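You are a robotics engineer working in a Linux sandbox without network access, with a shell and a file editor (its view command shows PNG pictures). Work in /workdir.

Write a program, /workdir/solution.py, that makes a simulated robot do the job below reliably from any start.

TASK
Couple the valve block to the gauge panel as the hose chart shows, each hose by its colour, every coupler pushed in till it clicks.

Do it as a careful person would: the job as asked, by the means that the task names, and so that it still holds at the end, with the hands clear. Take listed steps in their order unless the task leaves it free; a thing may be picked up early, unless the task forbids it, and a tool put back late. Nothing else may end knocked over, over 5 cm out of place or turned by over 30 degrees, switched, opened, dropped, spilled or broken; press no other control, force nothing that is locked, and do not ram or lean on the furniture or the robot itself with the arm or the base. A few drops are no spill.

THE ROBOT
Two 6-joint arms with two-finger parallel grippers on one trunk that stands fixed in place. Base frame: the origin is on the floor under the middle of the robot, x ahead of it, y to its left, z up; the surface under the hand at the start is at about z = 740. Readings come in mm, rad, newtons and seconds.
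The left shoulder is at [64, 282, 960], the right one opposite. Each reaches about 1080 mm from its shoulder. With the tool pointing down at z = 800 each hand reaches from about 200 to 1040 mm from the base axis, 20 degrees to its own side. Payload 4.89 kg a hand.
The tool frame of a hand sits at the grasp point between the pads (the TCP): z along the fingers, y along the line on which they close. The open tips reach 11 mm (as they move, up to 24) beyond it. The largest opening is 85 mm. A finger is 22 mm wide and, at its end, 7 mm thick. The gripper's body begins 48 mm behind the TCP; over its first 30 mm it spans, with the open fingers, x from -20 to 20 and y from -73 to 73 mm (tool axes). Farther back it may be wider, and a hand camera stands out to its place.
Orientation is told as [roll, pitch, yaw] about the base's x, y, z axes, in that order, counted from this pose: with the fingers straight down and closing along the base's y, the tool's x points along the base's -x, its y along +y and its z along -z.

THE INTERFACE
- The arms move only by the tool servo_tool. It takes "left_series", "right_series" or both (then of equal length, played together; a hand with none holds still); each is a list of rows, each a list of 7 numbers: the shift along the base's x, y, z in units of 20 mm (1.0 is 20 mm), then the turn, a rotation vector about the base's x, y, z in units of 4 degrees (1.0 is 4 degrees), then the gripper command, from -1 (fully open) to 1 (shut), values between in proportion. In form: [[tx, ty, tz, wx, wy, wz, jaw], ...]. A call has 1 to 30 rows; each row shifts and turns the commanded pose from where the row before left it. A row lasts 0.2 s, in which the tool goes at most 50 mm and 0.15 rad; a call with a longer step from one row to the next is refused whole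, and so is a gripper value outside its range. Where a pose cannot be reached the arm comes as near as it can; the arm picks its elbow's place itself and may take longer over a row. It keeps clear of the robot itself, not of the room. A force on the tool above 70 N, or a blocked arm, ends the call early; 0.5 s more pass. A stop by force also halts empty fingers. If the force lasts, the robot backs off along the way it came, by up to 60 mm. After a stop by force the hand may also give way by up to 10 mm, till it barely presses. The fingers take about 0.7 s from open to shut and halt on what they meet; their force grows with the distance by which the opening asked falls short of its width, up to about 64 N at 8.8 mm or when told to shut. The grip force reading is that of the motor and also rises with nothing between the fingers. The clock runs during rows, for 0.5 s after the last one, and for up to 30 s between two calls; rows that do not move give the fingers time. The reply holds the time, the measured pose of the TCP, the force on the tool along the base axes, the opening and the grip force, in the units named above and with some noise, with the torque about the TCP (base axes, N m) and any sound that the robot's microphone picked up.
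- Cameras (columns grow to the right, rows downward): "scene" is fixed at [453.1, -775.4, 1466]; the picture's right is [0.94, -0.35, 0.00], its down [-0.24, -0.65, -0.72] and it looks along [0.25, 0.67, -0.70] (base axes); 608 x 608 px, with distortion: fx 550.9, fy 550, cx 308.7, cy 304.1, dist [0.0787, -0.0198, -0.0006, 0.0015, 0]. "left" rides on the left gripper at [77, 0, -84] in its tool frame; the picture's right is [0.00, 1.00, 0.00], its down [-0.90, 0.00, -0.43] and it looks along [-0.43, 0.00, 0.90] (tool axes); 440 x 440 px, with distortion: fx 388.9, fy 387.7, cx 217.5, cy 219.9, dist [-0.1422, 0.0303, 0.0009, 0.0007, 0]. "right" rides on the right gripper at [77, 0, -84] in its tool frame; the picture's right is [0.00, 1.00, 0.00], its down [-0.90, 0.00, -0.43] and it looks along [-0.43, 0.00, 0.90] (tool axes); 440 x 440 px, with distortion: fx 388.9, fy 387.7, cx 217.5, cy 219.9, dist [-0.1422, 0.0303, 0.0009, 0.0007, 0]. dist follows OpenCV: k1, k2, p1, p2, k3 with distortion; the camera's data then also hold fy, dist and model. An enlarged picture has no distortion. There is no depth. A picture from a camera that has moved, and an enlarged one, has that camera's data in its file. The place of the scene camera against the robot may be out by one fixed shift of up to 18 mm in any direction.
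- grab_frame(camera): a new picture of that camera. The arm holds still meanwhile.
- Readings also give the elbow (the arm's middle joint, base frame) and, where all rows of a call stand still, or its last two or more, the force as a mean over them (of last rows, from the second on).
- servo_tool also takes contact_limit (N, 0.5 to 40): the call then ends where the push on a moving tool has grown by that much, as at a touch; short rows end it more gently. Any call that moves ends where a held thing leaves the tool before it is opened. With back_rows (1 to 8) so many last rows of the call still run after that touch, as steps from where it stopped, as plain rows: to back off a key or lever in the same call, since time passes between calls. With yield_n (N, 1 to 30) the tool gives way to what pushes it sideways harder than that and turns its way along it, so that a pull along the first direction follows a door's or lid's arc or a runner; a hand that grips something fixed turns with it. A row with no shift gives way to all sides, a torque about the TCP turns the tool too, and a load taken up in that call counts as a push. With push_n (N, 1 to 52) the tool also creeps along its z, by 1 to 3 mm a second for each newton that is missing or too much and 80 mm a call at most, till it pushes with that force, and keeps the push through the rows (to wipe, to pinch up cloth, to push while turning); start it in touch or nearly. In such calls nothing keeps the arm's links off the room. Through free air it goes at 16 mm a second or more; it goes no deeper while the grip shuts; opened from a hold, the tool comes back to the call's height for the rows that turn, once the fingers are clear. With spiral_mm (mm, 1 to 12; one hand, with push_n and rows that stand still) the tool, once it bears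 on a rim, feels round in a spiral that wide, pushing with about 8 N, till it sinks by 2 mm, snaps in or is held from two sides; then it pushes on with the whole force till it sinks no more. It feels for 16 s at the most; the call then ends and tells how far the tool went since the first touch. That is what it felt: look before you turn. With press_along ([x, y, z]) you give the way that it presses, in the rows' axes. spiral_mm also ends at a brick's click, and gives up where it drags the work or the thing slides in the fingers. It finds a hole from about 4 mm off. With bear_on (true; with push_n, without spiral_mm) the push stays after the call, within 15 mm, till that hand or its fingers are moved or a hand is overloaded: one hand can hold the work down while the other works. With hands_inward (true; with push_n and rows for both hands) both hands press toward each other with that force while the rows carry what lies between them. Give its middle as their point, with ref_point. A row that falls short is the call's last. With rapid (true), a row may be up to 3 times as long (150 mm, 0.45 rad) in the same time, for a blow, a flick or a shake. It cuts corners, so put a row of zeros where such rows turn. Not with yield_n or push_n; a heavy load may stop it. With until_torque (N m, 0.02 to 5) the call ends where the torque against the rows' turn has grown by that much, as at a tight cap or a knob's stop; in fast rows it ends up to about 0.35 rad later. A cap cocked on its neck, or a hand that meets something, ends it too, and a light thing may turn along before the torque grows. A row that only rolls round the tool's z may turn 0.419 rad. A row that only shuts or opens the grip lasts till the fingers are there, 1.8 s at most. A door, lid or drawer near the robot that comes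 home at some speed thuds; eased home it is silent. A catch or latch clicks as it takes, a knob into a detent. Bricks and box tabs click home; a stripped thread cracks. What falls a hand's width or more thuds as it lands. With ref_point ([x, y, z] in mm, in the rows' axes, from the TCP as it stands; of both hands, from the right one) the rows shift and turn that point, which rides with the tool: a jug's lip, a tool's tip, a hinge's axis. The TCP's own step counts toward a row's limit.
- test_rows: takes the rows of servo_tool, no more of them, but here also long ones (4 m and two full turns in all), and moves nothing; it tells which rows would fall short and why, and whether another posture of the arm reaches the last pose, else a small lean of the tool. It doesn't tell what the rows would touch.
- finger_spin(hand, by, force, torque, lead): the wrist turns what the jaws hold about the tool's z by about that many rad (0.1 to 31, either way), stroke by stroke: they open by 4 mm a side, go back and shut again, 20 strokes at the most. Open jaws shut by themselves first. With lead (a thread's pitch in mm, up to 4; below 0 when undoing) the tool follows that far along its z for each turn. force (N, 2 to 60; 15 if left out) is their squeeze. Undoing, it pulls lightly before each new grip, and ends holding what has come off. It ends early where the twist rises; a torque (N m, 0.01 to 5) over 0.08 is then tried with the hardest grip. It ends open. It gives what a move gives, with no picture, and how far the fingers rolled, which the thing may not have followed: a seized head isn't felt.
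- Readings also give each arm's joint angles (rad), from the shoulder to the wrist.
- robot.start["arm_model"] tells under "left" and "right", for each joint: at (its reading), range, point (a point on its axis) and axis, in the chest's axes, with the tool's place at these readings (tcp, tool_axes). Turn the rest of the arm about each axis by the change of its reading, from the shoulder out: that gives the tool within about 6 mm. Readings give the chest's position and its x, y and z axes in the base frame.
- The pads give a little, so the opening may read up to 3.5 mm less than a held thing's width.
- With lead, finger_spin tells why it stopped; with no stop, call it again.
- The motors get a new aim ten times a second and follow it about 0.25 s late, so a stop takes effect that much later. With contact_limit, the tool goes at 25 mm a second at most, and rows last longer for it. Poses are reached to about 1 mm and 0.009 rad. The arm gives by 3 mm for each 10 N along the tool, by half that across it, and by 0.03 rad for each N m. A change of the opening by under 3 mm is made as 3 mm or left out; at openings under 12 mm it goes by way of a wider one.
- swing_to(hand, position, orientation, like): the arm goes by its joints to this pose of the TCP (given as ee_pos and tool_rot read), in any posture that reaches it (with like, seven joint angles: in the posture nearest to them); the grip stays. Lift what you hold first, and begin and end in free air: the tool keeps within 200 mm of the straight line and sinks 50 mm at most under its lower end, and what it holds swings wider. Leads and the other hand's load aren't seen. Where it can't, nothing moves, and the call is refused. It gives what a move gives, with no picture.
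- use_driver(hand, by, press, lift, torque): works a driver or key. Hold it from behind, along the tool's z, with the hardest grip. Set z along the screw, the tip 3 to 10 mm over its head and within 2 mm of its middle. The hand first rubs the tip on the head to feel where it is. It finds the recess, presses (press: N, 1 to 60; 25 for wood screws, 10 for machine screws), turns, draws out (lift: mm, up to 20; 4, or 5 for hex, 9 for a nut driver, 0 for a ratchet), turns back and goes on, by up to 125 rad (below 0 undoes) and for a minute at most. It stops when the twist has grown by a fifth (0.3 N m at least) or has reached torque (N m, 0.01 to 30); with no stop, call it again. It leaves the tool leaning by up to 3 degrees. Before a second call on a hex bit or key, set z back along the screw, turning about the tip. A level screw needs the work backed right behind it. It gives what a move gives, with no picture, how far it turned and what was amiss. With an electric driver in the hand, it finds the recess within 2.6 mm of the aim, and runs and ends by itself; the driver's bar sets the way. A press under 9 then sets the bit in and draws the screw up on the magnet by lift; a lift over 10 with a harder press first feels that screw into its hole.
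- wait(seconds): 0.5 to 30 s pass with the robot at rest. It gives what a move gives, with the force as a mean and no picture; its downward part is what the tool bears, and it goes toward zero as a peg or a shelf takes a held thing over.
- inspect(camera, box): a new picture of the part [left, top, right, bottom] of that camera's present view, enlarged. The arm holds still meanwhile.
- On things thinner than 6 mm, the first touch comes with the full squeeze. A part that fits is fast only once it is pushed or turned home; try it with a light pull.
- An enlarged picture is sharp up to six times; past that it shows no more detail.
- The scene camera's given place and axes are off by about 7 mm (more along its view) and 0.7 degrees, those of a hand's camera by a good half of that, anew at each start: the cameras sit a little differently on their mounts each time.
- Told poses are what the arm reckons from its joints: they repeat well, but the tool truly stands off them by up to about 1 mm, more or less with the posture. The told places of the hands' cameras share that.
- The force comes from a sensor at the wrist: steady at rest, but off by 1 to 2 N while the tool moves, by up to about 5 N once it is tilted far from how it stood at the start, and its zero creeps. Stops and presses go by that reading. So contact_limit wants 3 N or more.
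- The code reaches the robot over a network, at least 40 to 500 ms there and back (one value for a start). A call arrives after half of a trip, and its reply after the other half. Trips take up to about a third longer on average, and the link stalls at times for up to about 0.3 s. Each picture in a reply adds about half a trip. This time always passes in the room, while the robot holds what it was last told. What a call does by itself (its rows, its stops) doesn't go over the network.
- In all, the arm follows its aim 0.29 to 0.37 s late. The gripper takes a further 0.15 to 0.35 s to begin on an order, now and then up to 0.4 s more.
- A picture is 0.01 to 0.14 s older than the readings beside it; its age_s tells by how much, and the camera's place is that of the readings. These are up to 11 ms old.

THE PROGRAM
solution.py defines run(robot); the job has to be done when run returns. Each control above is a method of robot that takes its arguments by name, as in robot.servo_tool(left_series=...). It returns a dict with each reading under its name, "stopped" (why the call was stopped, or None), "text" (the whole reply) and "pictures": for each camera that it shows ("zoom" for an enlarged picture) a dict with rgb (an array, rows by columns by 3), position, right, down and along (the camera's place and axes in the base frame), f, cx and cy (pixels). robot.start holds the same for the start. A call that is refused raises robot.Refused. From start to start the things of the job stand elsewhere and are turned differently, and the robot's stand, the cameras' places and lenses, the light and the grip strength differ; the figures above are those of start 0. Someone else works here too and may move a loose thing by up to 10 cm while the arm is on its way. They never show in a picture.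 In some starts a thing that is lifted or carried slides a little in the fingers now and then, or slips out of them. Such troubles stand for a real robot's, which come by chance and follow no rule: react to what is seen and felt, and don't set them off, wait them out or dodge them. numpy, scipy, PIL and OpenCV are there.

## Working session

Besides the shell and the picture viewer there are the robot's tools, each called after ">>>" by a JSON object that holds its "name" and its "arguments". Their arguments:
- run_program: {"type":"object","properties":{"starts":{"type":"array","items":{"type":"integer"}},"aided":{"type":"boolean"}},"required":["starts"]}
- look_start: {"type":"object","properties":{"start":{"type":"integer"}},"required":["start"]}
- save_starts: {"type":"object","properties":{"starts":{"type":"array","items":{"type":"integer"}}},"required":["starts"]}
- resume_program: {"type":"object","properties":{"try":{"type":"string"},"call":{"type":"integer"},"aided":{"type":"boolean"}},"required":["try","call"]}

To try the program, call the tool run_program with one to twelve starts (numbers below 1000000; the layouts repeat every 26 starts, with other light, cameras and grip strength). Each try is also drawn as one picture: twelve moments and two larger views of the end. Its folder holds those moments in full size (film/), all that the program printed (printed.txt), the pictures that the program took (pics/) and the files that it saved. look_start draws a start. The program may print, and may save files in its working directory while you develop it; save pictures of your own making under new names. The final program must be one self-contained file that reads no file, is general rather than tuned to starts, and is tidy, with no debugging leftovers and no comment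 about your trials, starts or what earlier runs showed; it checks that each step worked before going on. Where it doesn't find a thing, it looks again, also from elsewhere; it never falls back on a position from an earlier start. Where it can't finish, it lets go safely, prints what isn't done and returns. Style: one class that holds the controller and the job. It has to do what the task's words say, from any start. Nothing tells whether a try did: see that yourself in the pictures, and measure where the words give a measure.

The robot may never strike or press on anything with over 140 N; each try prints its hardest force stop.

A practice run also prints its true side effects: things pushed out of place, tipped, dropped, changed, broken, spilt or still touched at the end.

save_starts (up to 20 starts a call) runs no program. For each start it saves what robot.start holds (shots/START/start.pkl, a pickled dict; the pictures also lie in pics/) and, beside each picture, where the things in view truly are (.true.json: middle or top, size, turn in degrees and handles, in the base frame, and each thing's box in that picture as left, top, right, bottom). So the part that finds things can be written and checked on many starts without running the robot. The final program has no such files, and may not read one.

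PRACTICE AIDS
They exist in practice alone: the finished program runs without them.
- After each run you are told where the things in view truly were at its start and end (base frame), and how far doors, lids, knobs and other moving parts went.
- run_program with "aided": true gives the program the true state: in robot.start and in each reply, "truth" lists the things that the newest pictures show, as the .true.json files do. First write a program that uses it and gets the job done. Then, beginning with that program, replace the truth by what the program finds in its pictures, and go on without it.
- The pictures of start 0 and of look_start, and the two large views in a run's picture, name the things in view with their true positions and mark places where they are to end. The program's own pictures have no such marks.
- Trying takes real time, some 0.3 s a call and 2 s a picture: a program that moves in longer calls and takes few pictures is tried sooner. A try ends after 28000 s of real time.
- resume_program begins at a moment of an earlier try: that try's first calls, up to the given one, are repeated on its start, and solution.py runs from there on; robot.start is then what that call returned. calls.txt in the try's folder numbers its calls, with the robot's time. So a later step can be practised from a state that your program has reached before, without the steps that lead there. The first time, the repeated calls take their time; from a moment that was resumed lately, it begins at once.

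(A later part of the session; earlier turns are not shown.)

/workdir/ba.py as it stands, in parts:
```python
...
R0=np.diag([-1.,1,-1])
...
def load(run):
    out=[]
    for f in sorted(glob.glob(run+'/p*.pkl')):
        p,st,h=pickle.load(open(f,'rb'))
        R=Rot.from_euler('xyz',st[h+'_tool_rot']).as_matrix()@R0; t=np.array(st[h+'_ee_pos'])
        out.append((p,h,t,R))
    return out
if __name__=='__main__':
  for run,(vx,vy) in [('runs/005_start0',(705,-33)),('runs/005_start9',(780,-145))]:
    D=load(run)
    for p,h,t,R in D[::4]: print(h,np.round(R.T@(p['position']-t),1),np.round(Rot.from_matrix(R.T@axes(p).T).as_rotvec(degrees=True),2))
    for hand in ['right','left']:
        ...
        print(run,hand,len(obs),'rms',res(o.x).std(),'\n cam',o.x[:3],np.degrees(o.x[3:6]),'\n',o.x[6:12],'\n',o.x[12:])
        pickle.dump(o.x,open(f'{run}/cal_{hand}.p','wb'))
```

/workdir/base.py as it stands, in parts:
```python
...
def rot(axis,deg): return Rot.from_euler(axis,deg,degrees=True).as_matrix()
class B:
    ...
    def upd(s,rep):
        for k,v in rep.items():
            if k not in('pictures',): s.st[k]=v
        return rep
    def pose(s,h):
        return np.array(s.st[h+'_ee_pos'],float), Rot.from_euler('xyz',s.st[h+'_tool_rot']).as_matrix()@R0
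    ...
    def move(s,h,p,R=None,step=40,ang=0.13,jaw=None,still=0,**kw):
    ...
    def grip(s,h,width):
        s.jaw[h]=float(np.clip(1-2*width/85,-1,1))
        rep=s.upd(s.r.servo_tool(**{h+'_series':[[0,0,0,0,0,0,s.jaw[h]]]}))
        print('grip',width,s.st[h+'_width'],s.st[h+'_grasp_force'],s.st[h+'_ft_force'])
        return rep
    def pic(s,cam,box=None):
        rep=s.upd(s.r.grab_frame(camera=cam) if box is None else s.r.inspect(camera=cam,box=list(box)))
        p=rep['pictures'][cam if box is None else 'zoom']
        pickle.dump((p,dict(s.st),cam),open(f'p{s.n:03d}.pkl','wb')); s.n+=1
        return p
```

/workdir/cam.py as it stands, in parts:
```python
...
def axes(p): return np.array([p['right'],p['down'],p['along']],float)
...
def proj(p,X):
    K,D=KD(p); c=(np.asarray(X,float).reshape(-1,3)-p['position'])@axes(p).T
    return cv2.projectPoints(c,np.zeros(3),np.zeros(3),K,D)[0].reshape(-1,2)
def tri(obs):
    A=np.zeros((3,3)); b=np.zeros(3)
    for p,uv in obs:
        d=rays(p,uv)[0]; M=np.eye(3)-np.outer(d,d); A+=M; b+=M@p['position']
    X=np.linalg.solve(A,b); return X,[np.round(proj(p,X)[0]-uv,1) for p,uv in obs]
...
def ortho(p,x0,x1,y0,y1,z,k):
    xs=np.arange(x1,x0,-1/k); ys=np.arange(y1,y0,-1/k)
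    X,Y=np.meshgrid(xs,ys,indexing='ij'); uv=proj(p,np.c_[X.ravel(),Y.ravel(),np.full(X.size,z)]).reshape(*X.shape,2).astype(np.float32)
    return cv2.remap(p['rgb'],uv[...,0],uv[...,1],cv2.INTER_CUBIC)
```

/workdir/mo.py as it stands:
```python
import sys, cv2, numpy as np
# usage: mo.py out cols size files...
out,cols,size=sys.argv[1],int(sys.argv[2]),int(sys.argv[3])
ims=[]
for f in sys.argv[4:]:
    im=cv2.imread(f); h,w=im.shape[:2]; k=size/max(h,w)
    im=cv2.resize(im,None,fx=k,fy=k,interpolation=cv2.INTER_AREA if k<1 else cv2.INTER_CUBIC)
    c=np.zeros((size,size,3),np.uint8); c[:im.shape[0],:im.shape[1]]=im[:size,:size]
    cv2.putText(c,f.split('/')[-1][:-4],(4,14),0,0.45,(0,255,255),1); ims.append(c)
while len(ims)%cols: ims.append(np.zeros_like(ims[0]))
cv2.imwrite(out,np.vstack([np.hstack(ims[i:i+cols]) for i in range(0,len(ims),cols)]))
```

```bash
cd /workdir; cat > t.py <<'E'
from ba import *
np.set_printoptions(suppress=True,precision=2,linewidth=200)
def fix(p,x):
    p=dict(p); A=Rot.from_rotvec(x[3:6]).as_matrix()@axes(p); p['position']=p['position']-A.T@x[:3]; p['right'],p['down'],p['along']=A; return p
run='runs/005_start0'; D=load(run)
ims=[]
for hand in ['right','left']:
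    x=pickle.load(open(f'{run}/cal_{hand}.p','rb')); P=[fix(p,x) for p,h,t,R in D if h==hand]
    for row in (0,1):
        cx,cy,z,yaw,pitch,sz=x[6+row*6:12+row*6]
        for i in range(1,5):
            X=np.array([cx+30.5-yaw*(2.5-i)*pitch,cy+(2.5-i)*pitch,z+13])
            for it in range(3):
                obs=[]
                for p in P:
                    uv=proj(p,X)[0]
                    if uv.min()<20 or uv[0]>420 or uv[1]>(400 if 100<uv[0]<330 else 280): continue
                    o=ortho(p,X[0]-8,X[0]+8,X[1]-8,X[1]+8,X[2],5).mean(2); Y_,X_=np.mgrid[:o.shape[0],:o.shape[1]]; r=np.hypot(Y_-40,X_-40)/5
                    t=(np.percentile(o[r<3],30)+np.median(o[(r>4.5)&(r<6.5)]))/2; w=np.clip(t-o,0,None)*(r<5.5); w=np.minimum(w,w.max()*.4)
                    obs.append((p,proj(p,[X[0]+8-(w*Y_).sum()/w.sum()/5,X[1]+8-(w*X_).sum()/w.sum()/5,X[2]])[0]))
                X,e=tri(obs)
            print(hand,row,i,len(obs),X-[cx-yaw*(2.5-i)*pitch,cy+(2.5-i)*pitch,z],X,np.abs(e).max())
    if hand=='right':
        for k,z in [(0,782),(0,774)]:
            o=ortho(P[k],620,980,-240,180,z,2).copy()
            for xx in range(620,980,20): cv2.line(o,(0,(980-xx)*2),(12,(980-xx)*2),(255,255,0)); cv2.putText(o,str(xx),(14,(980-xx)*2+4),0,.4,(255,255,0))
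            for yy in range(-240,180,20): cv2.line(o,((180-yy)*2,0),((180-yy)*2,12),(255,255,0)); cv2.putText(o,str(yy),((180-yy)*2-12,24),0,.35,(255,255,0))
            ims.append(o)
cv2.imwrite('v/a.png',np.hstack(ims)[...,::-1])
E
python3 t.py
```

```text
right 0 1 8 [28.98  0.1  13.85] [698.34  40.5  796.31] 0.3
right 0 2 9 [28.98  0.08 13.99] [698.43  -5.48 796.45] 0.4
right 0 3 9 [28.95  0.06 13.99] [698.51 -51.47 796.45] 0.3
right 0 4 8 [28.98  0.04 13.96] [698.64 -97.46 796.42] 0.4
right 1 1 9 [29.07  0.13 13.9 ] [836.51  52.83 788.36] 0.7
right 1 2 10 [29.02  0.06 13.91] [836.54  -1.26 788.36] 0.8
right 1 3 10 [28.98  0.04 13.92] [836.59 -55.3  788.38] 0.7
right 1 4 10 [29.04  0.01 13.8 ] [ 836.74 -109.35  788.26] 0.5
left 0 1 8 [29.    0.1  13.93] [697.38  39.83 796.97] 0.2
left 0 2 10 [29.03  0.09 13.83] [697.51  -6.17 796.86] 0.4
left 0 3 10 [29.02  0.08 13.84] [697.59 -52.17 796.88] 0.4
left 0 4 9 [29.03  0.05 13.83] [697.68 -98.19 796.86] 0.4
left 1 1 9 [28.89  0.06 14.16] [835.26  52.03 789.28] 0.4
left 1 2 10 [28.98  0.06 13.87] [835.47  -1.96 788.98] 0.4
left 1 3 10 [28.97  0.05 13.89] [835.57 -55.97 789.01] 0.3
left 1 4 8 [28.91  0.1  14.01] [ 835.62 -109.92  789.13] 0.3
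```

View /workdir/v/a.png

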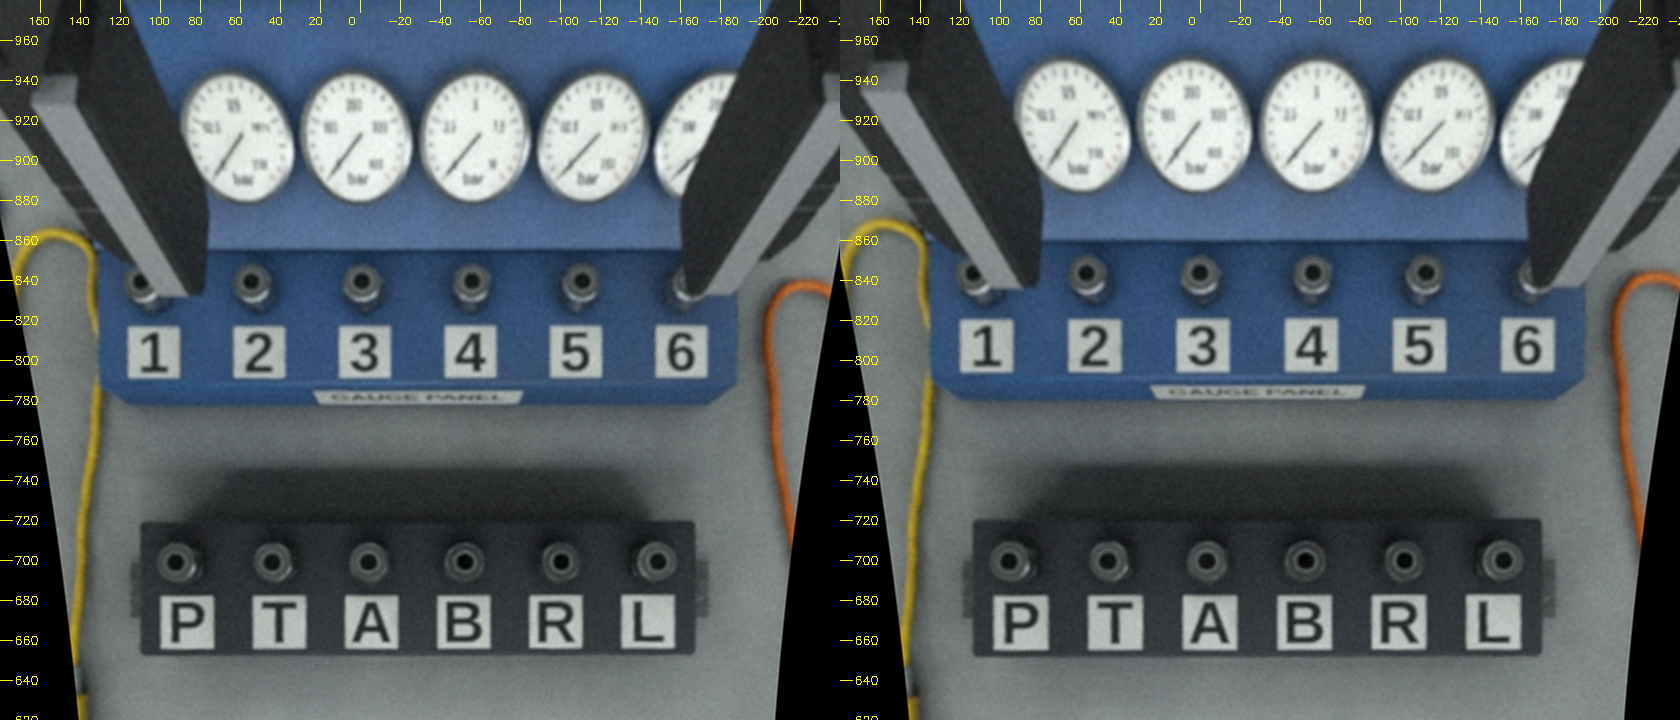

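```bash
cd /workdir
cat > ex4.py <<'E'
def run(robot):
    b=B(robot); t=time.time(); h='right'; b.jaw[h]=1.
    al=45; c=np.array([587.,-257,748]); yaw=7
    R=rot('z',yaw)@rot('y',al)@R0
    a=rot('z',yaw)@np.array([-1.,0,0])
    corner=c-a*3-np.array([0,0,7.])
    p=corner-R@np.array([-11,0,24.])
    nose=R.T@(c+28*a-p); print(nose)
    R2=rot('y',al-90)@R0
    port=np.array([698.7,-143.45,796.4])
    b.move(h,port+[0,0,4]-R2@nose,R2,step=10,still=3); b.pic(h); b.pic(h,[140,140,300,300])
    b.move(h,port+[0,0,4]-R2@nose,R2,step=10,still=3)
    F0=np.array(b.st[h+'_ft_force'])
    for i in range(22):
        rep=b.upd(robot.servo_tool(right_series=[[0,0,-2/20,0,0,0,1]]+[[0,0,0,0,0,0,1]]*2))
        q,Q=b.pose(h); F=np.array(b.st[h+'_ft_force'])-F0
        print(i,np.round(q+Q@nose-port,1),np.round(F,1),b.st[h+'_moment'],b.st[h+'_tool_rot'],[l for l in rep['text'].split('\n') if not l.startswith(('left_','right_','chest','time_s','left joints','right joints'))])
        if F[2]>50: break
    b.pic(h); b.pic(h,[140,140,300,300]); b.pic('scene',[230,230,430,430])
    print(time.time()-t)
E
cat base.py ex4.py > solution.py
```

```text
(no output)
```

>>> {"name": "resume_program", "arguments": {"try": "runs/006_start0", "call": 24}}

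```text
start 0: the program ran to its end; ended at 83 s after 29 calls; force stops 0; side effects: th orange a is still touched; picture: runs/007_start0/film.png
truly, at the start (base frame, mm): red test hose middle [862.0, -336.0, 743.0]; red coupler middle [711.0, -310.0, 748.0], turned -92.0 degrees; red coupler middle [710.0, -350.0, 748.0], turned -92.0 degrees; blue test hose middle [831.0, 292.0, 745.0]; blue coupler middle [730.0, 408.0, 748.0], turned -126.0 degrees; blue coupler middle [705.0, 377.0, 748.0], turned -132.0 degrees; yellow test hose middle [770.0, 177.0, 743.0]; yellow coupler middle [619.0, 203.0, 748.0], turned -92.0 degrees; yellow coupler middle [616.0, 163.0, 748.0], turned -92.0 degrees; green test hose middle [743.0, -470.0, 743.0]; green coupler middle [590.0, -459.0, 748.0], turned -86.0 degrees; green coupler middle [592.0, -499.0, 748.0], turned -86.0 degrees; black test hose middle [861.0, 318.0, 745.0]; black coupler middle [708.0, 322.0, 748.0], turned -86.0 degrees; black coupler middle [714.0, 284.0, 748.0], turned -90.0 degrees; orange test hose middle [740.0, -259.0, 743.0]
truly, at the end (base frame, mm): red test hose middle [862.0, -336.0, 743.0]; red coupler middle [711.0, -310.0, 748.0], turned -92.0 degrees; red coupler middle [710.0, -350.0, 748.0], turned -92.0 degrees; blue test hose middle [831.0, 292.0, 745.0]; blue coupler middle [730.0, 408.0, 748.0], turned -126.0 degrees; blue coupler middle [705.0, 377.0, 748.0], turned -132.0 degrees; yellow test hose middle [770.0, 177.0, 743.0]; yellow coupler middle [619.0, 203.0, 748.0], turned -92.0 degrees; yellow coupler middle [616.0, 163.0, 748.0], turned -92.0 degrees; green test hose middle [743.0, -470.0, 743.0]; green coupler middle [590.0, -459.0, 748.0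], turned -86.0 degrees; green coupler middle [592.0, -499.0, 748.0], turned -86.0 degrees; black test hose middle [861.0, 318.0, 745.0]; black coupler middle [708.0, 322.0, 748.0], turned -86.0 degrees; black coupler middle [714.0, 284.0, 748.0], turned -90.0 degrees; orange test hose middle [761.0, -222.0, 787.0]
[ 1.58700577e+01 -3.20562656e-14  4.09705627e+01]
t=42.2 right err [0.2 0.2 0. ] [-0.37  0.19 -0.36] F [-0.2, -0.7, -2.8] M [-0.01, -0.3, 0.04] w 16.0 64.0
t=45.3 right err [0.2 0.1 0. ] [-0.04 -0.38  0.13] F [-0.6, -0.6, -2.9] M [-0.02, -0.36, 0.04] w 16.0 63.3
0 [0.3 0.3 2.3] [ 0.4  0.1 -0.3] [-0.03, -0.35, 0.02] [-0.001, -0.791, 0.003] []
1 [0.4 0.2 0.2] [-0.3  0.4 -0.7] [-0.07, -0.45, 0.0] [-0.001, -0.791, 0.003] []
2 [-0.1 -0.1 -1. ] [-1.1 -1.9  1.5] [-0.02, -0.52, 0.06] [-0.003, -0.792, 0.005] []
3 [-0.5 -1.6 -2.3] [-2.1 -4.4  1.9] [-0.16, -0.57, 0.02] [-0.009, -0.792, 0.005] []
4 [-0.5 -1.4 -2.7] [-3.2 -5.5  5.5] [-0.25, -0.57, -0.05] [-0.01, -0.794, 0.007] []
5 [-0.4 -1.6 -3.4] [-3.1 -5.5  8.7] [-0.26, -0.57, -0.05] [-0.01, -0.798, 0.005] []
6 [-0.6 -1.4 -4.3] [-2.4 -4.2 11.1] [-0.19, -0.61, 0.0] [-0.007, -0.801, 0.005] []
7 [-0.5 -1.5 -6.3] [-3.1 -5.9 10.8] [-0.26, -0.59, -0.05] [-0.011, -0.799, 0.005] []
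8 [-0.4 -1.5 -6.4] [-4.2 -6.5 14.4] [-0.26, -0.63, -0.04] [-0.01, -0.803, 0.005] []
9 [-0.4 -1.5 -6.8] [-4.7 -6.8 17.3] [-0.23, -0.65, -0.03] [-0.011, -0.806, 0.005] []
10 [-0.  -1.5 -7. ] [-5.7 -6.1 20.5] [-0.23, -0.54, -0.05] [-0.009, -0.808, 0.003] []
11 [-0.1 -1.5 -7.1] [-3.9 -4.8 24.3] [-0.2, -0.71, -0.04] [-0.007, -0.815, 0.002] []
12 [ 0.1 -1.3 -8.4] [-4.3 -6.7 27.9] [-0.24, -0.67, -0.04] [-0.009, -0.817, 0.004] []
13 [ 0.4 -1.3 -8.5] [-3.9 -5.3 31.2] [-0.21, -0.79, -0.03] [-0.005, -0.824, 0.002] []
14 [ 1.4 -1.1 -9.2] [-2.8 -6.7 33.6] [-0.24, -0.94, -0.03] [-0.007, -0.827, 0.002] []
15 [  1.8  -1.2 -10. ] [-3.9 -6.1 35.2] [-0.14, -1.04, 0.08] [-0.005, -0.831, 0.002] []
16 [  1.7  -1.3 -11.4] [-2.1 -5.6 35.5] [-0.25, -1.14, -0.04] [-0.005, -0.833, 0.0] []
17 [  2.1  -1.3 -12.9] [-2.4 -6.3 35.7] [-0.19, -1.19, -0.02] [-0.005, -0.834, 0.0] []
18 [  2.2  -1.1 -14.4] [-2.1 -6.7 36.5] [-0.14, -1.15, 0.03] [-0.004, -0.834, 0.0] []
19 [  2.1  -1.6 -15.4] [-2.3 -6.5 38.3] [-0.18, -1.14, 0.0] [-0.003, -0.836, -0.002] []
20 [  2.1  -1.6 -15.4] [-2.6 -7.1 42. ] [-0.13, -1.1, 0.04] [-0.002, -0.838, -0.002] []
21 [  2.2  -1.6 -15.5] [-2.5 -6.7 46.1] [-0.15, -1.16, 0.01] [-0.002, -0.841, -0.004] []
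48.51454782485962
```

```bash
cd /workdir; d=$(ls -d runs/* | tail -1); cat $d/printed.txt; python3 mo.py v/a.png 5 360 $(ls $d/pics/*.png | grep -v 000_ | tail -5)
```

```text
[ 1.58700577e+01 -3.20562656e-14  4.09705627e+01]
t=42.2 right err [0.2 0.2 0. ] [-0.37  0.19 -0.36] F [-0.2, -0.7, -2.8] M [-0.01, -0.3, 0.04] w 16.0 64.0
t=45.3 right err [0.2 0.1 0. ] [-0.04 -0.38  0.13] F [-0.6, -0.6, -2.9] M [-0.02, -0.36, 0.04] w 16.0 63.3
0 [0.3 0.3 2.3] [ 0.4  0.1 -0.3] [-0.03, -0.35, 0.02] [-0.001, -0.791, 0.003] []
1 [0.4 0.2 0.2] [-0.3  0.4 -0.7] [-0.07, -0.45, 0.0] [-0.001, -0.791, 0.003] []
2 [-0.1 -0.1 -1. ] [-1.1 -1.9  1.5] [-0.02, -0.52, 0.06] [-0.003, -0.792, 0.005] []
3 [-0.5 -1.6 -2.3] [-2.1 -4.4  1.9] [-0.16, -0.57, 0.02] [-0.009, -0.792, 0.005] []
4 [-0.5 -1.4 -2.7] [-3.2 -5.5  5.5] [-0.25, -0.57, -0.05] [-0.01, -0.794, 0.007] []
5 [-0.4 -1.6 -3.4] [-3.1 -5.5  8.7] [-0.26, -0.57, -0.05] [-0.01, -0.798, 0.005] []
6 [-0.6 -1.4 -4.3] [-2.4 -4.2 11.1] [-0.19, -0.61, 0.0] [-0.007, -0.801, 0.005] []
7 [-0.5 -1.5 -6.3] [-3.1 -5.9 10.8] [-0.26, -0.59, -0.05] [-0.011, -0.799, 0.005] []
8 [-0.4 -1.5 -6.4] [-4.2 -6.5 14.4] [-0.26, -0.63, -0.04] [-0.01, -0.803, 0.005] []
9 [-0.4 -1.5 -6.8] [-4.7 -6.8 17.3] [-0.23, -0.65, -0.03] [-0.011, -0.806, 0.005] []
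10 [-0.  -1.5 -7. ] [-5.7 -6.1 20.5] [-0.23, -0.54, -0.05] [-0.009, -0.808, 0.003] []
11 [-0.1 -1.5 -7.1] [-3.9 -4.8 24.3] [-0.2, -0.71, -0.04] [-0.007, -0.815, 0.002] []
12 [ 0.1 -1.3 -8.4] [-4.3 -6.7 27.9] [-0.24, -0.67, -0.04] [-0.009, -0.817, 0.004] []
13 [ 0.4 -1.3 -8.5] [-3.9 -5.3 31.2] [-0.21, -0.79, -0.03] [-0.005, -0.824, 0.002] []
14 [ 1.4 -1.1 -9.2] [-2.8 -6.7 33.6] [-0.24, -0.94, -0.03] [-0.007, -0.827, 0.002] []
15 [  1.8  -1.2 -10. ] [-3.9 -6.1 35.2] [-0.14, -1.04, 0.08] [-0.005, -0.831, 0.002] []
16 [  1.7  -1.3 -11.4] [-2.1 -5.6 35.5] [-0.25, -1.14, -0.04] [-0.005, -0.833, 0.0] []
17 [  2.1  -1.3 -12.9] [-2.4 -6.3 35.7] [-0.19, -1.19, -0.02] [-0.005, -0.834, 0.0] []
18 [  2.2  -1.1 -14.4] [-2.1 -6.7 36.5] [-0.14, -1.15, 0.03] [-0.004, -0.834, 0.0] []
19 [  2.1  -1.6 -15.4] [-2.3 -6.5 38.3] [-0.18, -1.14, 0.0] [-0.003, -0.836, -0.002] []
20 [  2.1  -1.6 -15.4] [-2.6 -7.1 42. ] [-0.13, -1.1, 0.04] [-0.002, -0.838, -0.002] []
21 [  2.2  -1.6 -15.5] [-2.5 -6.7 46.1] [-0.15, -1.16, 0.01] [-0.002, -0.841, -0.004] []
48.51454782485962
```

View /workdir/v/a.png

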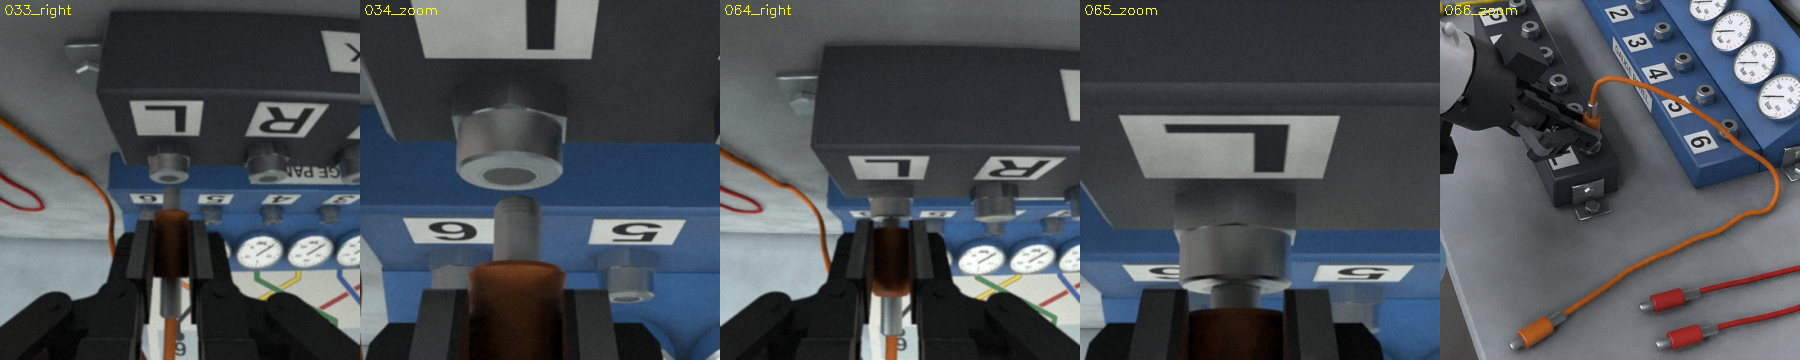

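```bash
cd /workdir; cat > ex4.py <<'E'
def extra(rep): return [l for l in rep['text'].split('\n') if not l.startswith(('left_','right_','chest','time_s','left joints','right joints'))], [k for k in rep if not k.startswith(('left','right','chest','time_s','pic','text','stopped'))]
def run(robot):
    b=B(robot); t=time.time(); h='right'; b.jaw[h]=1.
    al=45; nose=np.array([15.87,0,40.97])
    R2=rot('y',al-90)@R0
    port=np.array([697.7,-145.3,796.4])
    b.move(h,port+[0,0,2]-R2@nose,R2,step=10,still=3)
    b.move(h,port+[0,0,2]-R2@nose,R2,step=10,still=3);  b.pic(h,[140,140,300,300])
    F0=np.array(b.st[h+'_ft_force']); F=F0*0; w=np.zeros(3)
    for i in range(24):
        d=np.array([0.1*F[0],0.1*F[1],-2])
        rep=b.upd(robot.servo_tool(right_series=[[*(d/20),*(np.degrees(w)/4),1]]+[[0,0,0,0,0,0,1]]*2,ref_point=list(b.pose(h)[1]@nose)))
        q,Q=b.pose(h); F=np.array(b.st[h+'_ft_force'])-F0
        w=Rot.from_matrix(R2@Q.T).as_rotvec()*0.8
        print(i,np.round(q+Q@nose-port,1),np.round(F,1),b.st[h+'_moment'],b.st[h+'_tool_rot'],extra(rep))
        if i%4==3: b.pic(h,[140,140,300,300])
        if F[2]>50: break
    b.pic(h,[140,140,300,300]); print(rep['text'])
    print(time.time()-t)
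E
cat base.py ex4.py > solution.py
```

```text
(no output)
```

>>> {"name": "resume_program", "arguments": {"try": "runs/006_start0", "call": 24}}

```text
start 0: the program ran to its end; ended at 86 s after 32 calls; force stops 0; side effects: th block is still touched; picture: runs/008_start0/film.png
truly, at the start (base frame, mm): red test hose middle [862.0, -336.0, 743.0]; red coupler middle [711.0, -310.0, 748.0], turned -92.0 degrees; red coupler middle [710.0, -350.0, 748.0], turned -92.0 degrees; blue test hose middle [831.0, 292.0, 745.0]; blue coupler middle [730.0, 408.0, 748.0], turned -126.0 degrees; blue coupler middle [705.0, 377.0, 748.0], turned -132.0 degrees; yellow test hose middle [770.0, 177.0, 743.0]; yellow coupler middle [619.0, 203.0, 748.0], turned -92.0 degrees; yellow coupler middle [616.0, 163.0, 748.0], turned -92.0 degrees; green test hose middle [743.0, -470.0, 743.0]; green coupler middle [590.0, -459.0, 748.0], turned -86.0 degrees; green coupler middle [592.0, -499.0, 748.0], turned -86.0 degrees; black test hose middle [861.0, 318.0, 745.0]; black coupler middle [708.0, 322.0, 748.0], turned -86.0 degrees; black coupler middle [714.0, 284.0, 748.0], turned -90.0 degrees; orange test hose middle [740.0, -259.0, 743.0]
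truly, at the end (base frame, mm): red test hose middle [862.0, -336.0, 743.0]; red coupler middle [711.0, -310.0, 748.0], turned -92.0 degrees; red coupler middle [710.0, -350.0, 748.0], turned -92.0 degrees; blue test hose middle [831.0, 292.0, 745.0]; blue coupler middle [730.0, 408.0, 748.0], turned -126.0 degrees; blue coupler middle [705.0, 377.0, 748.0], turned -132.0 degrees; yellow test hose middle [770.0, 177.0, 743.0]; yellow coupler middle [619.0, 203.0, 748.0], turned -92.0 degrees; yellow coupler middle [616.0, 163.0, 748.0], turned -92.0 degrees; green test hose middle [743.0, -470.0, 743.0]; green coupler middle [590.0, -459.0, 748.0], turned -86.0 degrees; green coupler middle [592.0, -499.0, 748.0], turned -86.0 degrees; black test hose middle [861.0, 318.0, 745.0]; black coupler middle [708.0, 322.0, 748.0], turned -86.0 degrees; black coupler middle [714.0, 284.0, 748.0], turned -90.0 degrees; orange test hose middle [760.0, -221.0, 787.0]
([], [])
5 [ 0.3  0.3 -3.9] [ 0.1 -1.2 11.1] [-0.05, -0.68, 0.05] [-0.005, -0.794, 0.005] ([], [])
6 [ 0.2  0.1 -6.2] [-1.7 -0.4 11.5] [0.01, -0.64, 0.08] [0.0, -0.785, 0.0] ([], [])
7 [ 0.2  0.1 -6.2] [-0.6 -1.3 14.4] [-0.05, -0.71, 0.03] [-0.002, -0.79, 0.0] ([], [])
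8 [ 0.2  0.1 -6.4] [-1.  -1.9 18.5] [-0.05, -0.78, 0.05] [-0.002, -0.794, 0.0] ([], [])
9 [ 0.3  0.3 -6.9] [-1.1  0.2 21.8] [0.0, -0.74, 0.05] [0.01, -0.782, -0.002] ([], [])
10 [ 0.3  0.4 -7.1] [-1.  -0.3 23.4] [-0.18, -0.85, -0.07] [-0.002, -0.789, -0.003] ([], [])
11 [ 0.3  0.4 -7.8] [-2.6  0.5 26.4] [-0.02, -0.84, 0.03] [0.006, -0.789, 0.0] ([], [])
12 [ 0.4  0.4 -7.9] [-1.4 -2.  29.4] [-0.09, -0.93, 0.02] [-0.004, -0.794, 0.002] ([], [])
13 [ 0.3  0.3 -8.1] [-2.4 -0.1 32.9] [0.01, -1.04, 0.08] [0.002, -0.784, -0.004] ([], [])
14 [ 0.7  0.3 -9.2] [-0.4 -0.3 34.8] [-0.02, -1.03, 0.04] [0.002, -0.789, -0.004] ([], [])
15 [  0.7   0.5 -11.1] [-1.1 -0.5 34.1] [-0.02, -1.18, 0.05] [0.002, -0.792, 0.004] ([], [])
16 [  0.8   0.2 -13.4] [-0.8  0.3 35. ] [-0.08, -1.12, 0.0] [-0.005, -0.784, 0.005] ([], [])
17 [  1.    0.5 -15.8] [-0.9 -1.8 35. ] [0.05, -1.09, 0.15] [0.007, -0.791, -0.003] ([], [])
18 [  0.9   0.4 -15.9] [-0.5 -0.9 37.9] [0.07, -1.11, 0.13] [0.002, -0.784, -0.002] ([], [])
19 [  1.    0.4 -15.9] [-1.4 -1.6 41.8] [0.08, -1.09, 0.11] [0.002, -0.786, -0.002] ([], [])
20 [  1.    0.5 -15.9] [-1.9 -2.  45.7] [0.1, -1.1, 0.11] [0.005, -0.789, -0.005] ([], [])
21 [  1.    0.3 -16.2] [-1.9 -1.4 49.7] [0.03, -1.2, 0.1] [-0.009, -0.789, 0.003] ([], [])
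22 [  0.4   0.6 -18.1] [-0.4  1.5 50.3] [-0.13, -0.96, -0.43] [0.003, -0.782, 0.002] ([], [])
time_s: 85.0
left_ee_pos: [598.5, 449.7, 1050.1]
left_tool_rot: [0.002, -0.001, -0.005]
left_ft_force: [0.2, 0.1, 0.1]
left_mean force: [0.26, 0.09, 0.06]
left_moment: [-0.03, 0.03, -0.01]
left_width: 85.3
left_grasp_force: 0.0
left_joint angles: [-0.304, 0.099, 0.0, 1.707, 1.806, 1.573, -0.309]
left_elbow: [103.2, 426.1, 1383.2]
right_ee_pos: [680.5, -144.9, 818.6]
right_tool_rot: [0.003, -0.782, 0.002]
right_ft_force: [-0.2, 0.6, 46.6]
right_mean force: [-0.18, -0.06, 46.63]
right_moment: [-0.13, -0.96, -0.43]
right_width: 16.8
right_grasp_force: 63.8
right_joint angles: [0.288, 0.719, 0.0, 2.007, 3.487, 1.768, 0.208]
right_elbow: [326.0, -333.9, 1279.8]
right joints allow a turn about the tool's z of: [2.793, -3.142]
chest position: [-1.0, 0.1, 960.0]
chest axes: [[1.0, 0.0, 0.0012], [0.0, 1.0, -0.0003], [-0.0012, 0.0003, 1.0]]
51.86937642097473
```

```bash
cd /workdir; d=$(ls -d runs/* | tail -1); python3 mo.py v/a.png 4 300 $(ls $d/pics/*zoom.png | tail -8)
```

```text
(no output)
```

View /workdir/v/a.png

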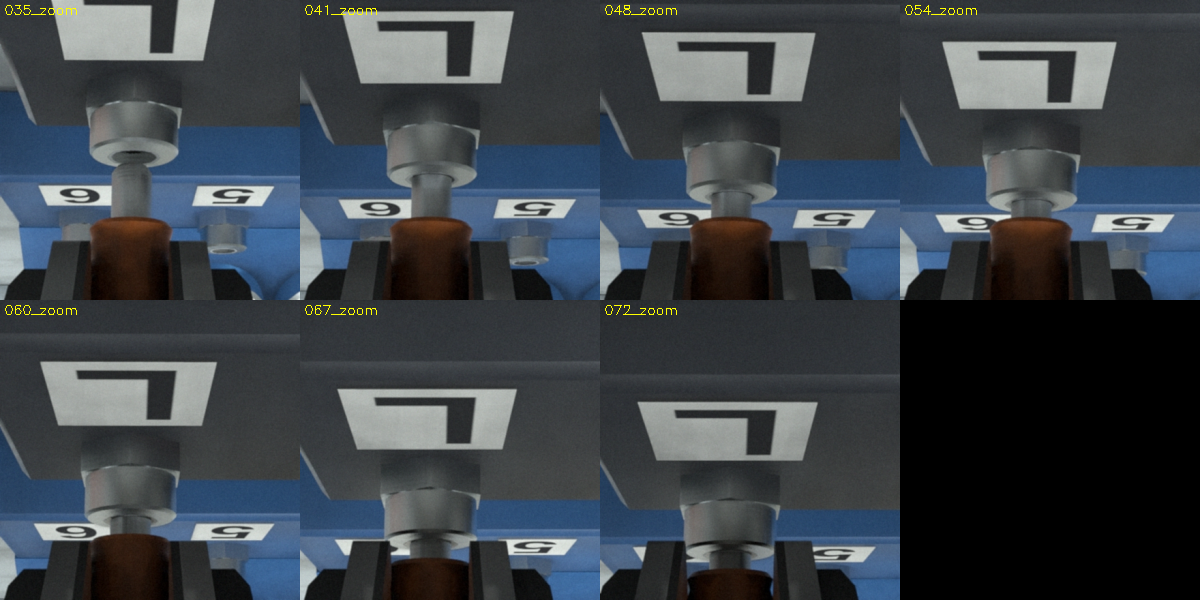

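```bash
cd /workdir; cat > ex4.py <<'E'
def extra(rep): return [l for l in rep['text'].split('\n') if not l.startswith(('left_','right_','chest','time_s','left joints','right joints'))], [k for k in rep if not k.startswith(('left','right','chest','time_s','pic','text','stopped'))]
def run(robot):
    b=B(robot); t=time.time(); h='right'; b.jaw[h]=1.
    al=45; nose=np.array([15.87,0,40.97])
    R2=rot('y',al-90)@R0
    port=np.array([697.7,-145.3,796.4])
    b.move(h,port+[0,0,2]-R2@nose,R2,step=10,still=3)
    b.move(h,port+[0,0,2]-R2@nose,R2,step=10,still=3)
    F0=np.array(b.st[h+'_ft_force']); F=F0*0; w=np.zeros(3)
    b.move(h,port+[0,0,-25]-R2@nose,R2,step=2,contact_limit=18); print(b.pose(h)[0]+b.pose(h)[1]@nose-port)
    b.move(h,port+[0,0,-6.5]-R2@nose,R2,step=2,still=2); print(b.pose(h)[0]+b.pose(h)[1]@nose-port)
    b.grip(h,24); b.pic(h,[120,140,320,340])
    C=np.array([11,0,24.])
    b.move(h,port+[0,0,-6.5+41+3]-R2@C,R2,step=5,still=2); b.pic(h,[120,140,320,340])
    b.grip(h,0); b.pic(h,[120,140,320,340])
    for i in range(24):
        d=np.array([0.1*F[0],0.1*F[1],-2])
        rep=b.upd(robot.servo_tool(right_series=[[*(d/20),*(np.degrees(w)/4),1]]+[[0,0,0,0,0,0,1]]*2,ref_point=list(b.pose(h)[1]@C)))
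        q,Q=b.pose(h); F=np.array(b.st[h+'_ft_force'])-F0
        w=Rot.from_matrix(R2@Q.T).as_rotvec()*0.8
        print(i,np.round(q+Q@C-port,1),np.round(F,1),b.st[h+'_width'],extra(rep))
        if i%6==5: b.pic(h,[120,140,320,340])
        if F[2]>60: break
    b.pic(h,[120,140,320,340])
    print(time.time()-t)
E
cat base.py ex4.py > solution.py
```

```text
(no output)
```

>>> {"name": "resume_program", "arguments": {"try": "runs/006_start0", "call": 24}}

```text
start 0: the program ran to its end; ended at 93 s after 35 calls; force stops 0; side effects: th orange a is still touched; picture: runs/009_start0/film.png
truly, at the start (base frame, mm): red test hose middle [862.0, -336.0, 743.0]; red coupler middle [711.0, -310.0, 748.0], turned -92.0 degrees; red coupler middle [710.0, -350.0, 748.0], turned -92.0 degrees; blue test hose middle [831.0, 292.0, 745.0]; blue coupler middle [730.0, 408.0, 748.0], turned -126.0 degrees; blue coupler middle [705.0, 377.0, 748.0], turned -132.0 degrees; yellow test hose middle [770.0, 177.0, 743.0]; yellow coupler middle [619.0, 203.0, 748.0], turned -92.0 degrees; yellow coupler middle [616.0, 163.0, 748.0], turned -92.0 degrees; green test hose middle [743.0, -470.0, 743.0]; green coupler middle [590.0, -459.0, 748.0], turned -86.0 degrees; green coupler middle [592.0, -499.0, 748.0], turned -86.0 degrees; black test hose middle [861.0, 318.0, 745.0]; black coupler middle [708.0, 322.0, 748.0], turned -86.0 degrees; black coupler middle [714.0, 284.0, 748.0], turned -90.0 degrees; orange test hose middle [740.0, -259.0, 743.0]
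truly, at the end (base frame, mm): red test hose middle [862.0, -336.0, 743.0]; red coupler middle [711.0, -310.0, 748.0], turned -92.0 degrees; red coupler middle [710.0, -350.0, 748.0], turned -92.0 degrees; blue test hose middle [831.0, 292.0, 745.0]; blue coupler middle [730.0, 408.0, 748.0], turned -126.0 degrees; blue coupler middle [705.0, 377.0, 748.0], turned -132.0 degrees; yellow test hose middle [770.0, 177.0, 743.0]; yellow coupler middle [619.0, 203.0, 748.0], turned -92.0 degrees; green test hose middle [743.0, -470.0, 743.0]; green coupler middle [590.0, -459.0, 748.0], turned -86.0 degrees; green coupler middle [592.0, -499.0, 748.0], turned -86.0 degrees; black test hose middle [861.0, 318.0, 745.0]; black coupler middle [708.0, 322.0, 748.0], turned -86.0 degrees; black coupler middle [714.0, 284.0, 748.0], turned -90.0 degrees; orange test hose middle [760.0, -223.0, 786.0]; orange coupler middle [698.0, -145.0, 812.0], turned -90.0 degrees
t=42.2 right err [0.6 0.3 0.2] [-0.37  0.19 -0.36] F [-0.1, -0.5, -3.0] M [-0.03, -0.31, 0.02] w 16.0 64.0
t=44.1 right err [ 0.  -0.5  0.2] [-0.08 -0.32  0.09] F [-0.1, -1.3, -3.7] M [0.06, -0.4, 0.12] w 16.0 63.3
STOP stopped in row 10 (right hand): the force on the tool changed by as much as was asked; the commanded pose now lies on the row's line, as far along as the tool got
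  >> ["stopped in row 10 (right hand): the force on the tool changed by as much as was asked; the commanded pose now lies on the row's line, as far along as the tool got"]
t=47.0 right err [ 0.   0.2 18.4] [ 0.12 -0.38  0.01] F [0.6, -0.4, -1.7] M [0.05, -0.51, 0.12] w 16.0 63.7
[ 0.31341076  0.28688319 -6.47377302]
t=48.6 right err [0.2 0.2 0. ] [ 0.12 -0.09  0.12] F [1.7, 1.1, -3.0] M [0.15, -0.51, 0.15] w 16.0 63.7
[ 0.31260777  0.32290982 -6.46333773]
grip 24 24.4 0.0 [-1.2, -1.4, -4.1]
t=53.6 right err [-0.9  0.5 -0.1] [ 0.37  0.19 -0.04] F [-1.3, -1.3, -3.8] M [0.04, -0.58, 0.1] w 24.4 0.0
grip 0 9.2 64.2 [-1.1, -1.6, -4.0]
0 [-0.9  0.6 37.3] [-1.4 -0.5  3.5] 9.2 ([], [])
1 [-0.9  0.8 37.3] [-1.8 -0.1  7.4] 9.2 ([], [])
2 [-0.8  0.9 37.3] [-1.6 -1.1 11.3] 9.2 ([], [])
3 [-0.8  0.5 37.2] [-0.6  0.  14.7] 9.2 ([], [])
4 [-0.5  0.8 37.2] [-0.7 -0.2 18.3] 9.2 ([], [])
5 [-0.3  0.8 36.9] [-0.6  0.5 22.5] 9.2 ([], [])
6 [-0.2  0.7 36.2] [ 1.   0.3 23.8] 9.2 ([], [])
7 [ 0.6  0.8 36. ] [ 0.4 -0.5 27.8] 9.2 ([], [])
8 [ 0.7  0.5 35.6] [ 0.3 -0.2 29.6] 9.2 ([], [])
9 [ 0.5  0.7 33.3] [ 0.5  0.  30.3] 9.2 ([], [])
10 [ 0.5  1.  31.7] [-0.6  0.3 31.6] 9.2 ([], [])
11 [ 0.4  1.  31.3] [-0.9  0.1 34.5] 9.2 ([], [])
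12 [-0.6  0.7 27.6] [-2.  -1.6 31.9] 9.2 (['heard: snap'], ['heard'])
13 [-0.7  0.7 27.6] [-2.7 -0.5 34.8] 9.2 ([], [])
14 [-0.9  0.5 27.4] [-0.8 -0.7 39.1] 9.2 ([], [])
15 [-1.   0.5 27.5] [-2.5 -0.3 43. ] 9.2 ([], [])
16 [-1.2  0.3 27.3] [-3.5  0.  47.1] 9.2 ([], [])
17 [-1.1  0.4 27.3] [-2.8 -0.8 51.5] 9.2 ([], [])
18 [-1.1  0.4 27.2] [-3.5 -1.2 54.7] 9.2 ([], [])
19 [-1.1  0.4 27.2] [-1.  -1.9 59.2] 9.2 ([], [])
20 [-1.2  0.3 27.2] [-1.2 -1.8 63. ] 9.2 ([], [])
60.618295431137085
```

```bash
cd /workdir; d=$(ls -d runs/* | tail -1); head -20 $d/printed.txt; python3 mo.py v/a.png 4 300 $(ls $d/pics/*zoom.png | tail -8)
```

```text
t=42.2 right err [0.6 0.3 0.2] [-0.37  0.19 -0.36] F [-0.1, -0.5, -3.0] M [-0.03, -0.31, 0.02] w 16.0 64.0
t=44.1 right err [ 0.  -0.5  0.2] [-0.08 -0.32  0.09] F [-0.1, -1.3, -3.7] M [0.06, -0.4, 0.12] w 16.0 63.3
STOP stopped in row 10 (right hand): the force on the tool changed by as much as was asked; the commanded pose now lies on the row's line, as far along as the tool got
  >> ["stopped in row 10 (right hand): the force on the tool changed by as much as was asked; the commanded pose now lies on the row's line, as far along as the tool got"]
t=47.0 right err [ 0.   0.2 18.4] [ 0.12 -0.38  0.01] F [0.6, -0.4, -1.7] M [0.05, -0.51, 0.12] w 16.0 63.7
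[ 0.31341076  0.28688319 -6.47377302]
t=48.6 right err [0.2 0.2 0. ] [ 0.12 -0.09  0.12] F [1.7, 1.1, -3.0] M [0.15, -0.51, 0.15] w 16.0 63.7
[ 0.31260777  0.32290982 -6.46333773]
grip 24 24.4 0.0 [-1.2, -1.4, -4.1]
t=53.6 right err [-0.9  0.5 -0.1] [ 0.37  0.19 -0.04] F [-1.3, -1.3, -3.8] M [0.04, -0.58, 0.1] w 24.4 0.0
grip 0 9.2 64.2 [-1.1, -1.6, -4.0]
0 [-0.9  0.6 37.3] [-1.4 -0.5  3.5] 9.2 ([], [])
1 [-0.9  0.8 37.3] [-1.8 -0.1  7.4] 9.2 ([], [])
2 [-0.8  0.9 37.3] [-1.6 -1.1 11.3] 9.2 ([], [])
3 [-0.8  0.5 37.2] [-0.6  0.  14.7] 9.2 ([], [])
4 [-0.5  0.8 37.2] [-0.7 -0.2 18.3] 9.2 ([], [])
5 [-0.3  0.8 36.9] [-0.6  0.5 22.5] 9.2 ([], [])
6 [-0.2  0.7 36.2] [ 1.   0.3 23.8] 9.2 ([], [])
7 [ 0.6  0.8 36. ] [ 0.4 -0.5 27.8] 9.2 ([], [])
8 [ 0.7  0.5 35.6] [ 0.3 -0.2 29.6] 9.2 ([], [])
```

View /workdir/v/a.png

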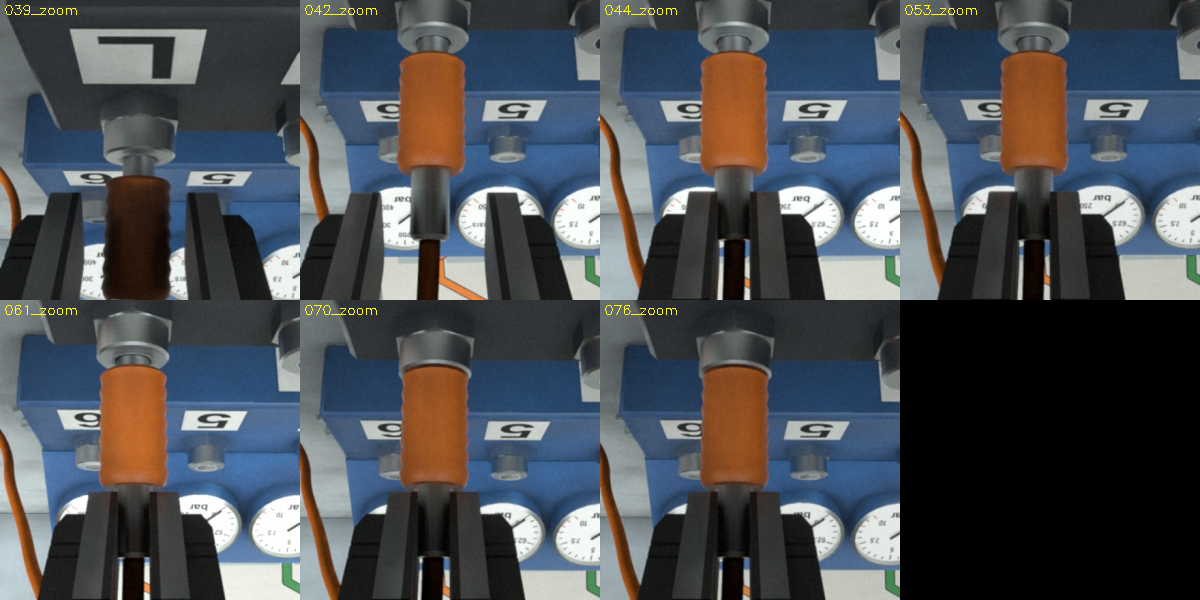

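```bash
cd /workdir
cat > ex5.py <<'E'
def run(robot):
    b=B(robot)
    b.move('left',[600,300,1000],R0,jaw=1-2*16/85,still=3)
    R=rot('z',90)@rot('y',-64.5)@R0
    c=np.array([600,-120,1090.]); 
    b.move('right',c-R@np.array([77,0,-84.]),R,step=30,ang=0.08,still=2); b.pic('right')
    b.move('left',[600,300,1000],rot('z',-90)@R0,step=30,ang=0.1,still=3); b.pic('right')
    b.grip('left',34); b.pic('right')
    b.move('left',[600,300,1000],rot('z',90)@R0,step=30,ang=0.1,still=3); b.pic('right')
E
cat base.py ex5.py > solution.py
```

```text
(no output)
```

>>> {"name": "run_program", "arguments": {"starts": [0], "aided": true}}

```text
start 0: the program ran to its end; ended at 26 s after 10 calls; force stops 0; side effects: none; picture: runs/010_start0/film.png
truly, at the start (base frame, mm): red test hose middle [862.0, -336.0, 743.0]; red coupler middle [711.0, -310.0, 748.0], turned -92.0 degrees; red coupler middle [710.0, -350.0, 748.0], turned -92.0 degrees; blue test hose middle [831.0, 292.0, 745.0]; blue coupler middle [730.0, 408.0, 748.0], turned -126.0 degrees; blue coupler middle [705.0, 377.0, 748.0], turned -132.0 degrees; yellow test hose middle [770.0, 177.0, 743.0]; yellow coupler middle [619.0, 203.0, 748.0], turned -92.0 degrees; yellow coupler middle [616.0, 163.0, 748.0], turned -92.0 degrees; green test hose middle [743.0, -470.0, 743.0]; green coupler middle [590.0, -459.0, 748.0], turned -86.0 degrees; green coupler middle [592.0, -499.0, 748.0], turned -86.0 degrees; black test hose middle [861.0, 318.0, 745.0]; black coupler middle [708.0, 322.0, 748.0], turned -86.0 degrees; black coupler middle [714.0, 284.0, 748.0], turned -90.0 degrees; orange test hose middle [740.0, -259.0, 743.0]
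truly, at the end (base frame, mm): red test hose middle [862.0, -336.0, 743.0]; red coupler middle [711.0, -310.0, 748.0], turned -92.0 degrees; red coupler middle [710.0, -350.0, 748.0], turned -92.0 degrees; blue test hose middle [831.0, 292.0, 745.0]; blue coupler middle [730.0, 408.0, 748.0], turned -126.0 degrees; blue coupler middle [705.0, 377.0, 748.0], turned -132.0 degrees; yellow test hose middle [770.0, 177.0, 743.0]; yellow coupler middle [619.0, 203.0, 748.0], turned -92.0 degrees; yellow coupler middle [616.0, 163.0, 748.0], turned -92.0 degrees; green test hose middle [743.0, -470.0, 743.0]; green coupler middle [590.0, -459.0, 748.0], turned -86.0 degrees; green coupler middle [592.0, -499.0, 748.0], turned -86.0 degrees; black test hose middle [861.0, 318.0, 745.0]; black coupler middle [708.0, 322.0, 748.0], turned -86.0 degrees; black coupler middle [714.0, 284.0, 748.0], turned -90.0 degrees; orange test hose middle [740.0, -259.0, 743.0]
t=2.1 left err [ 0.  -0.3 -0.2] [ 0.11 -0.   -0.29] F [0.4, 0.6, -0.2] M [-0.11, 0.04, 0.01] w 16.4 0.2
t=8.3 right err [ 1.  -1.9 -0.3] [ 0.13  0.22 -0.04] F [-1.5, 2.6, 1.4] M [-0.38, -0.05, -0.24] w 85.3 0.1
t=13.7 left err [-0.1 -0.4 -0.1] [0.17 0.12 0.5 ] F [1.1, 0.9, -0.5] M [-0.13, 0.15, -0.02] w 16.4 0.0
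grip 34 34.4 0.1 [1.0, 0.9, -0.3]
t=25.6 left err [ 0.1 -0.8  0.1] [ 0.17 -0.   -0.39] F [0.7, 0.8, -0.4] M [-0.13, 0.08, -0.01] w 34.4 0.0
```

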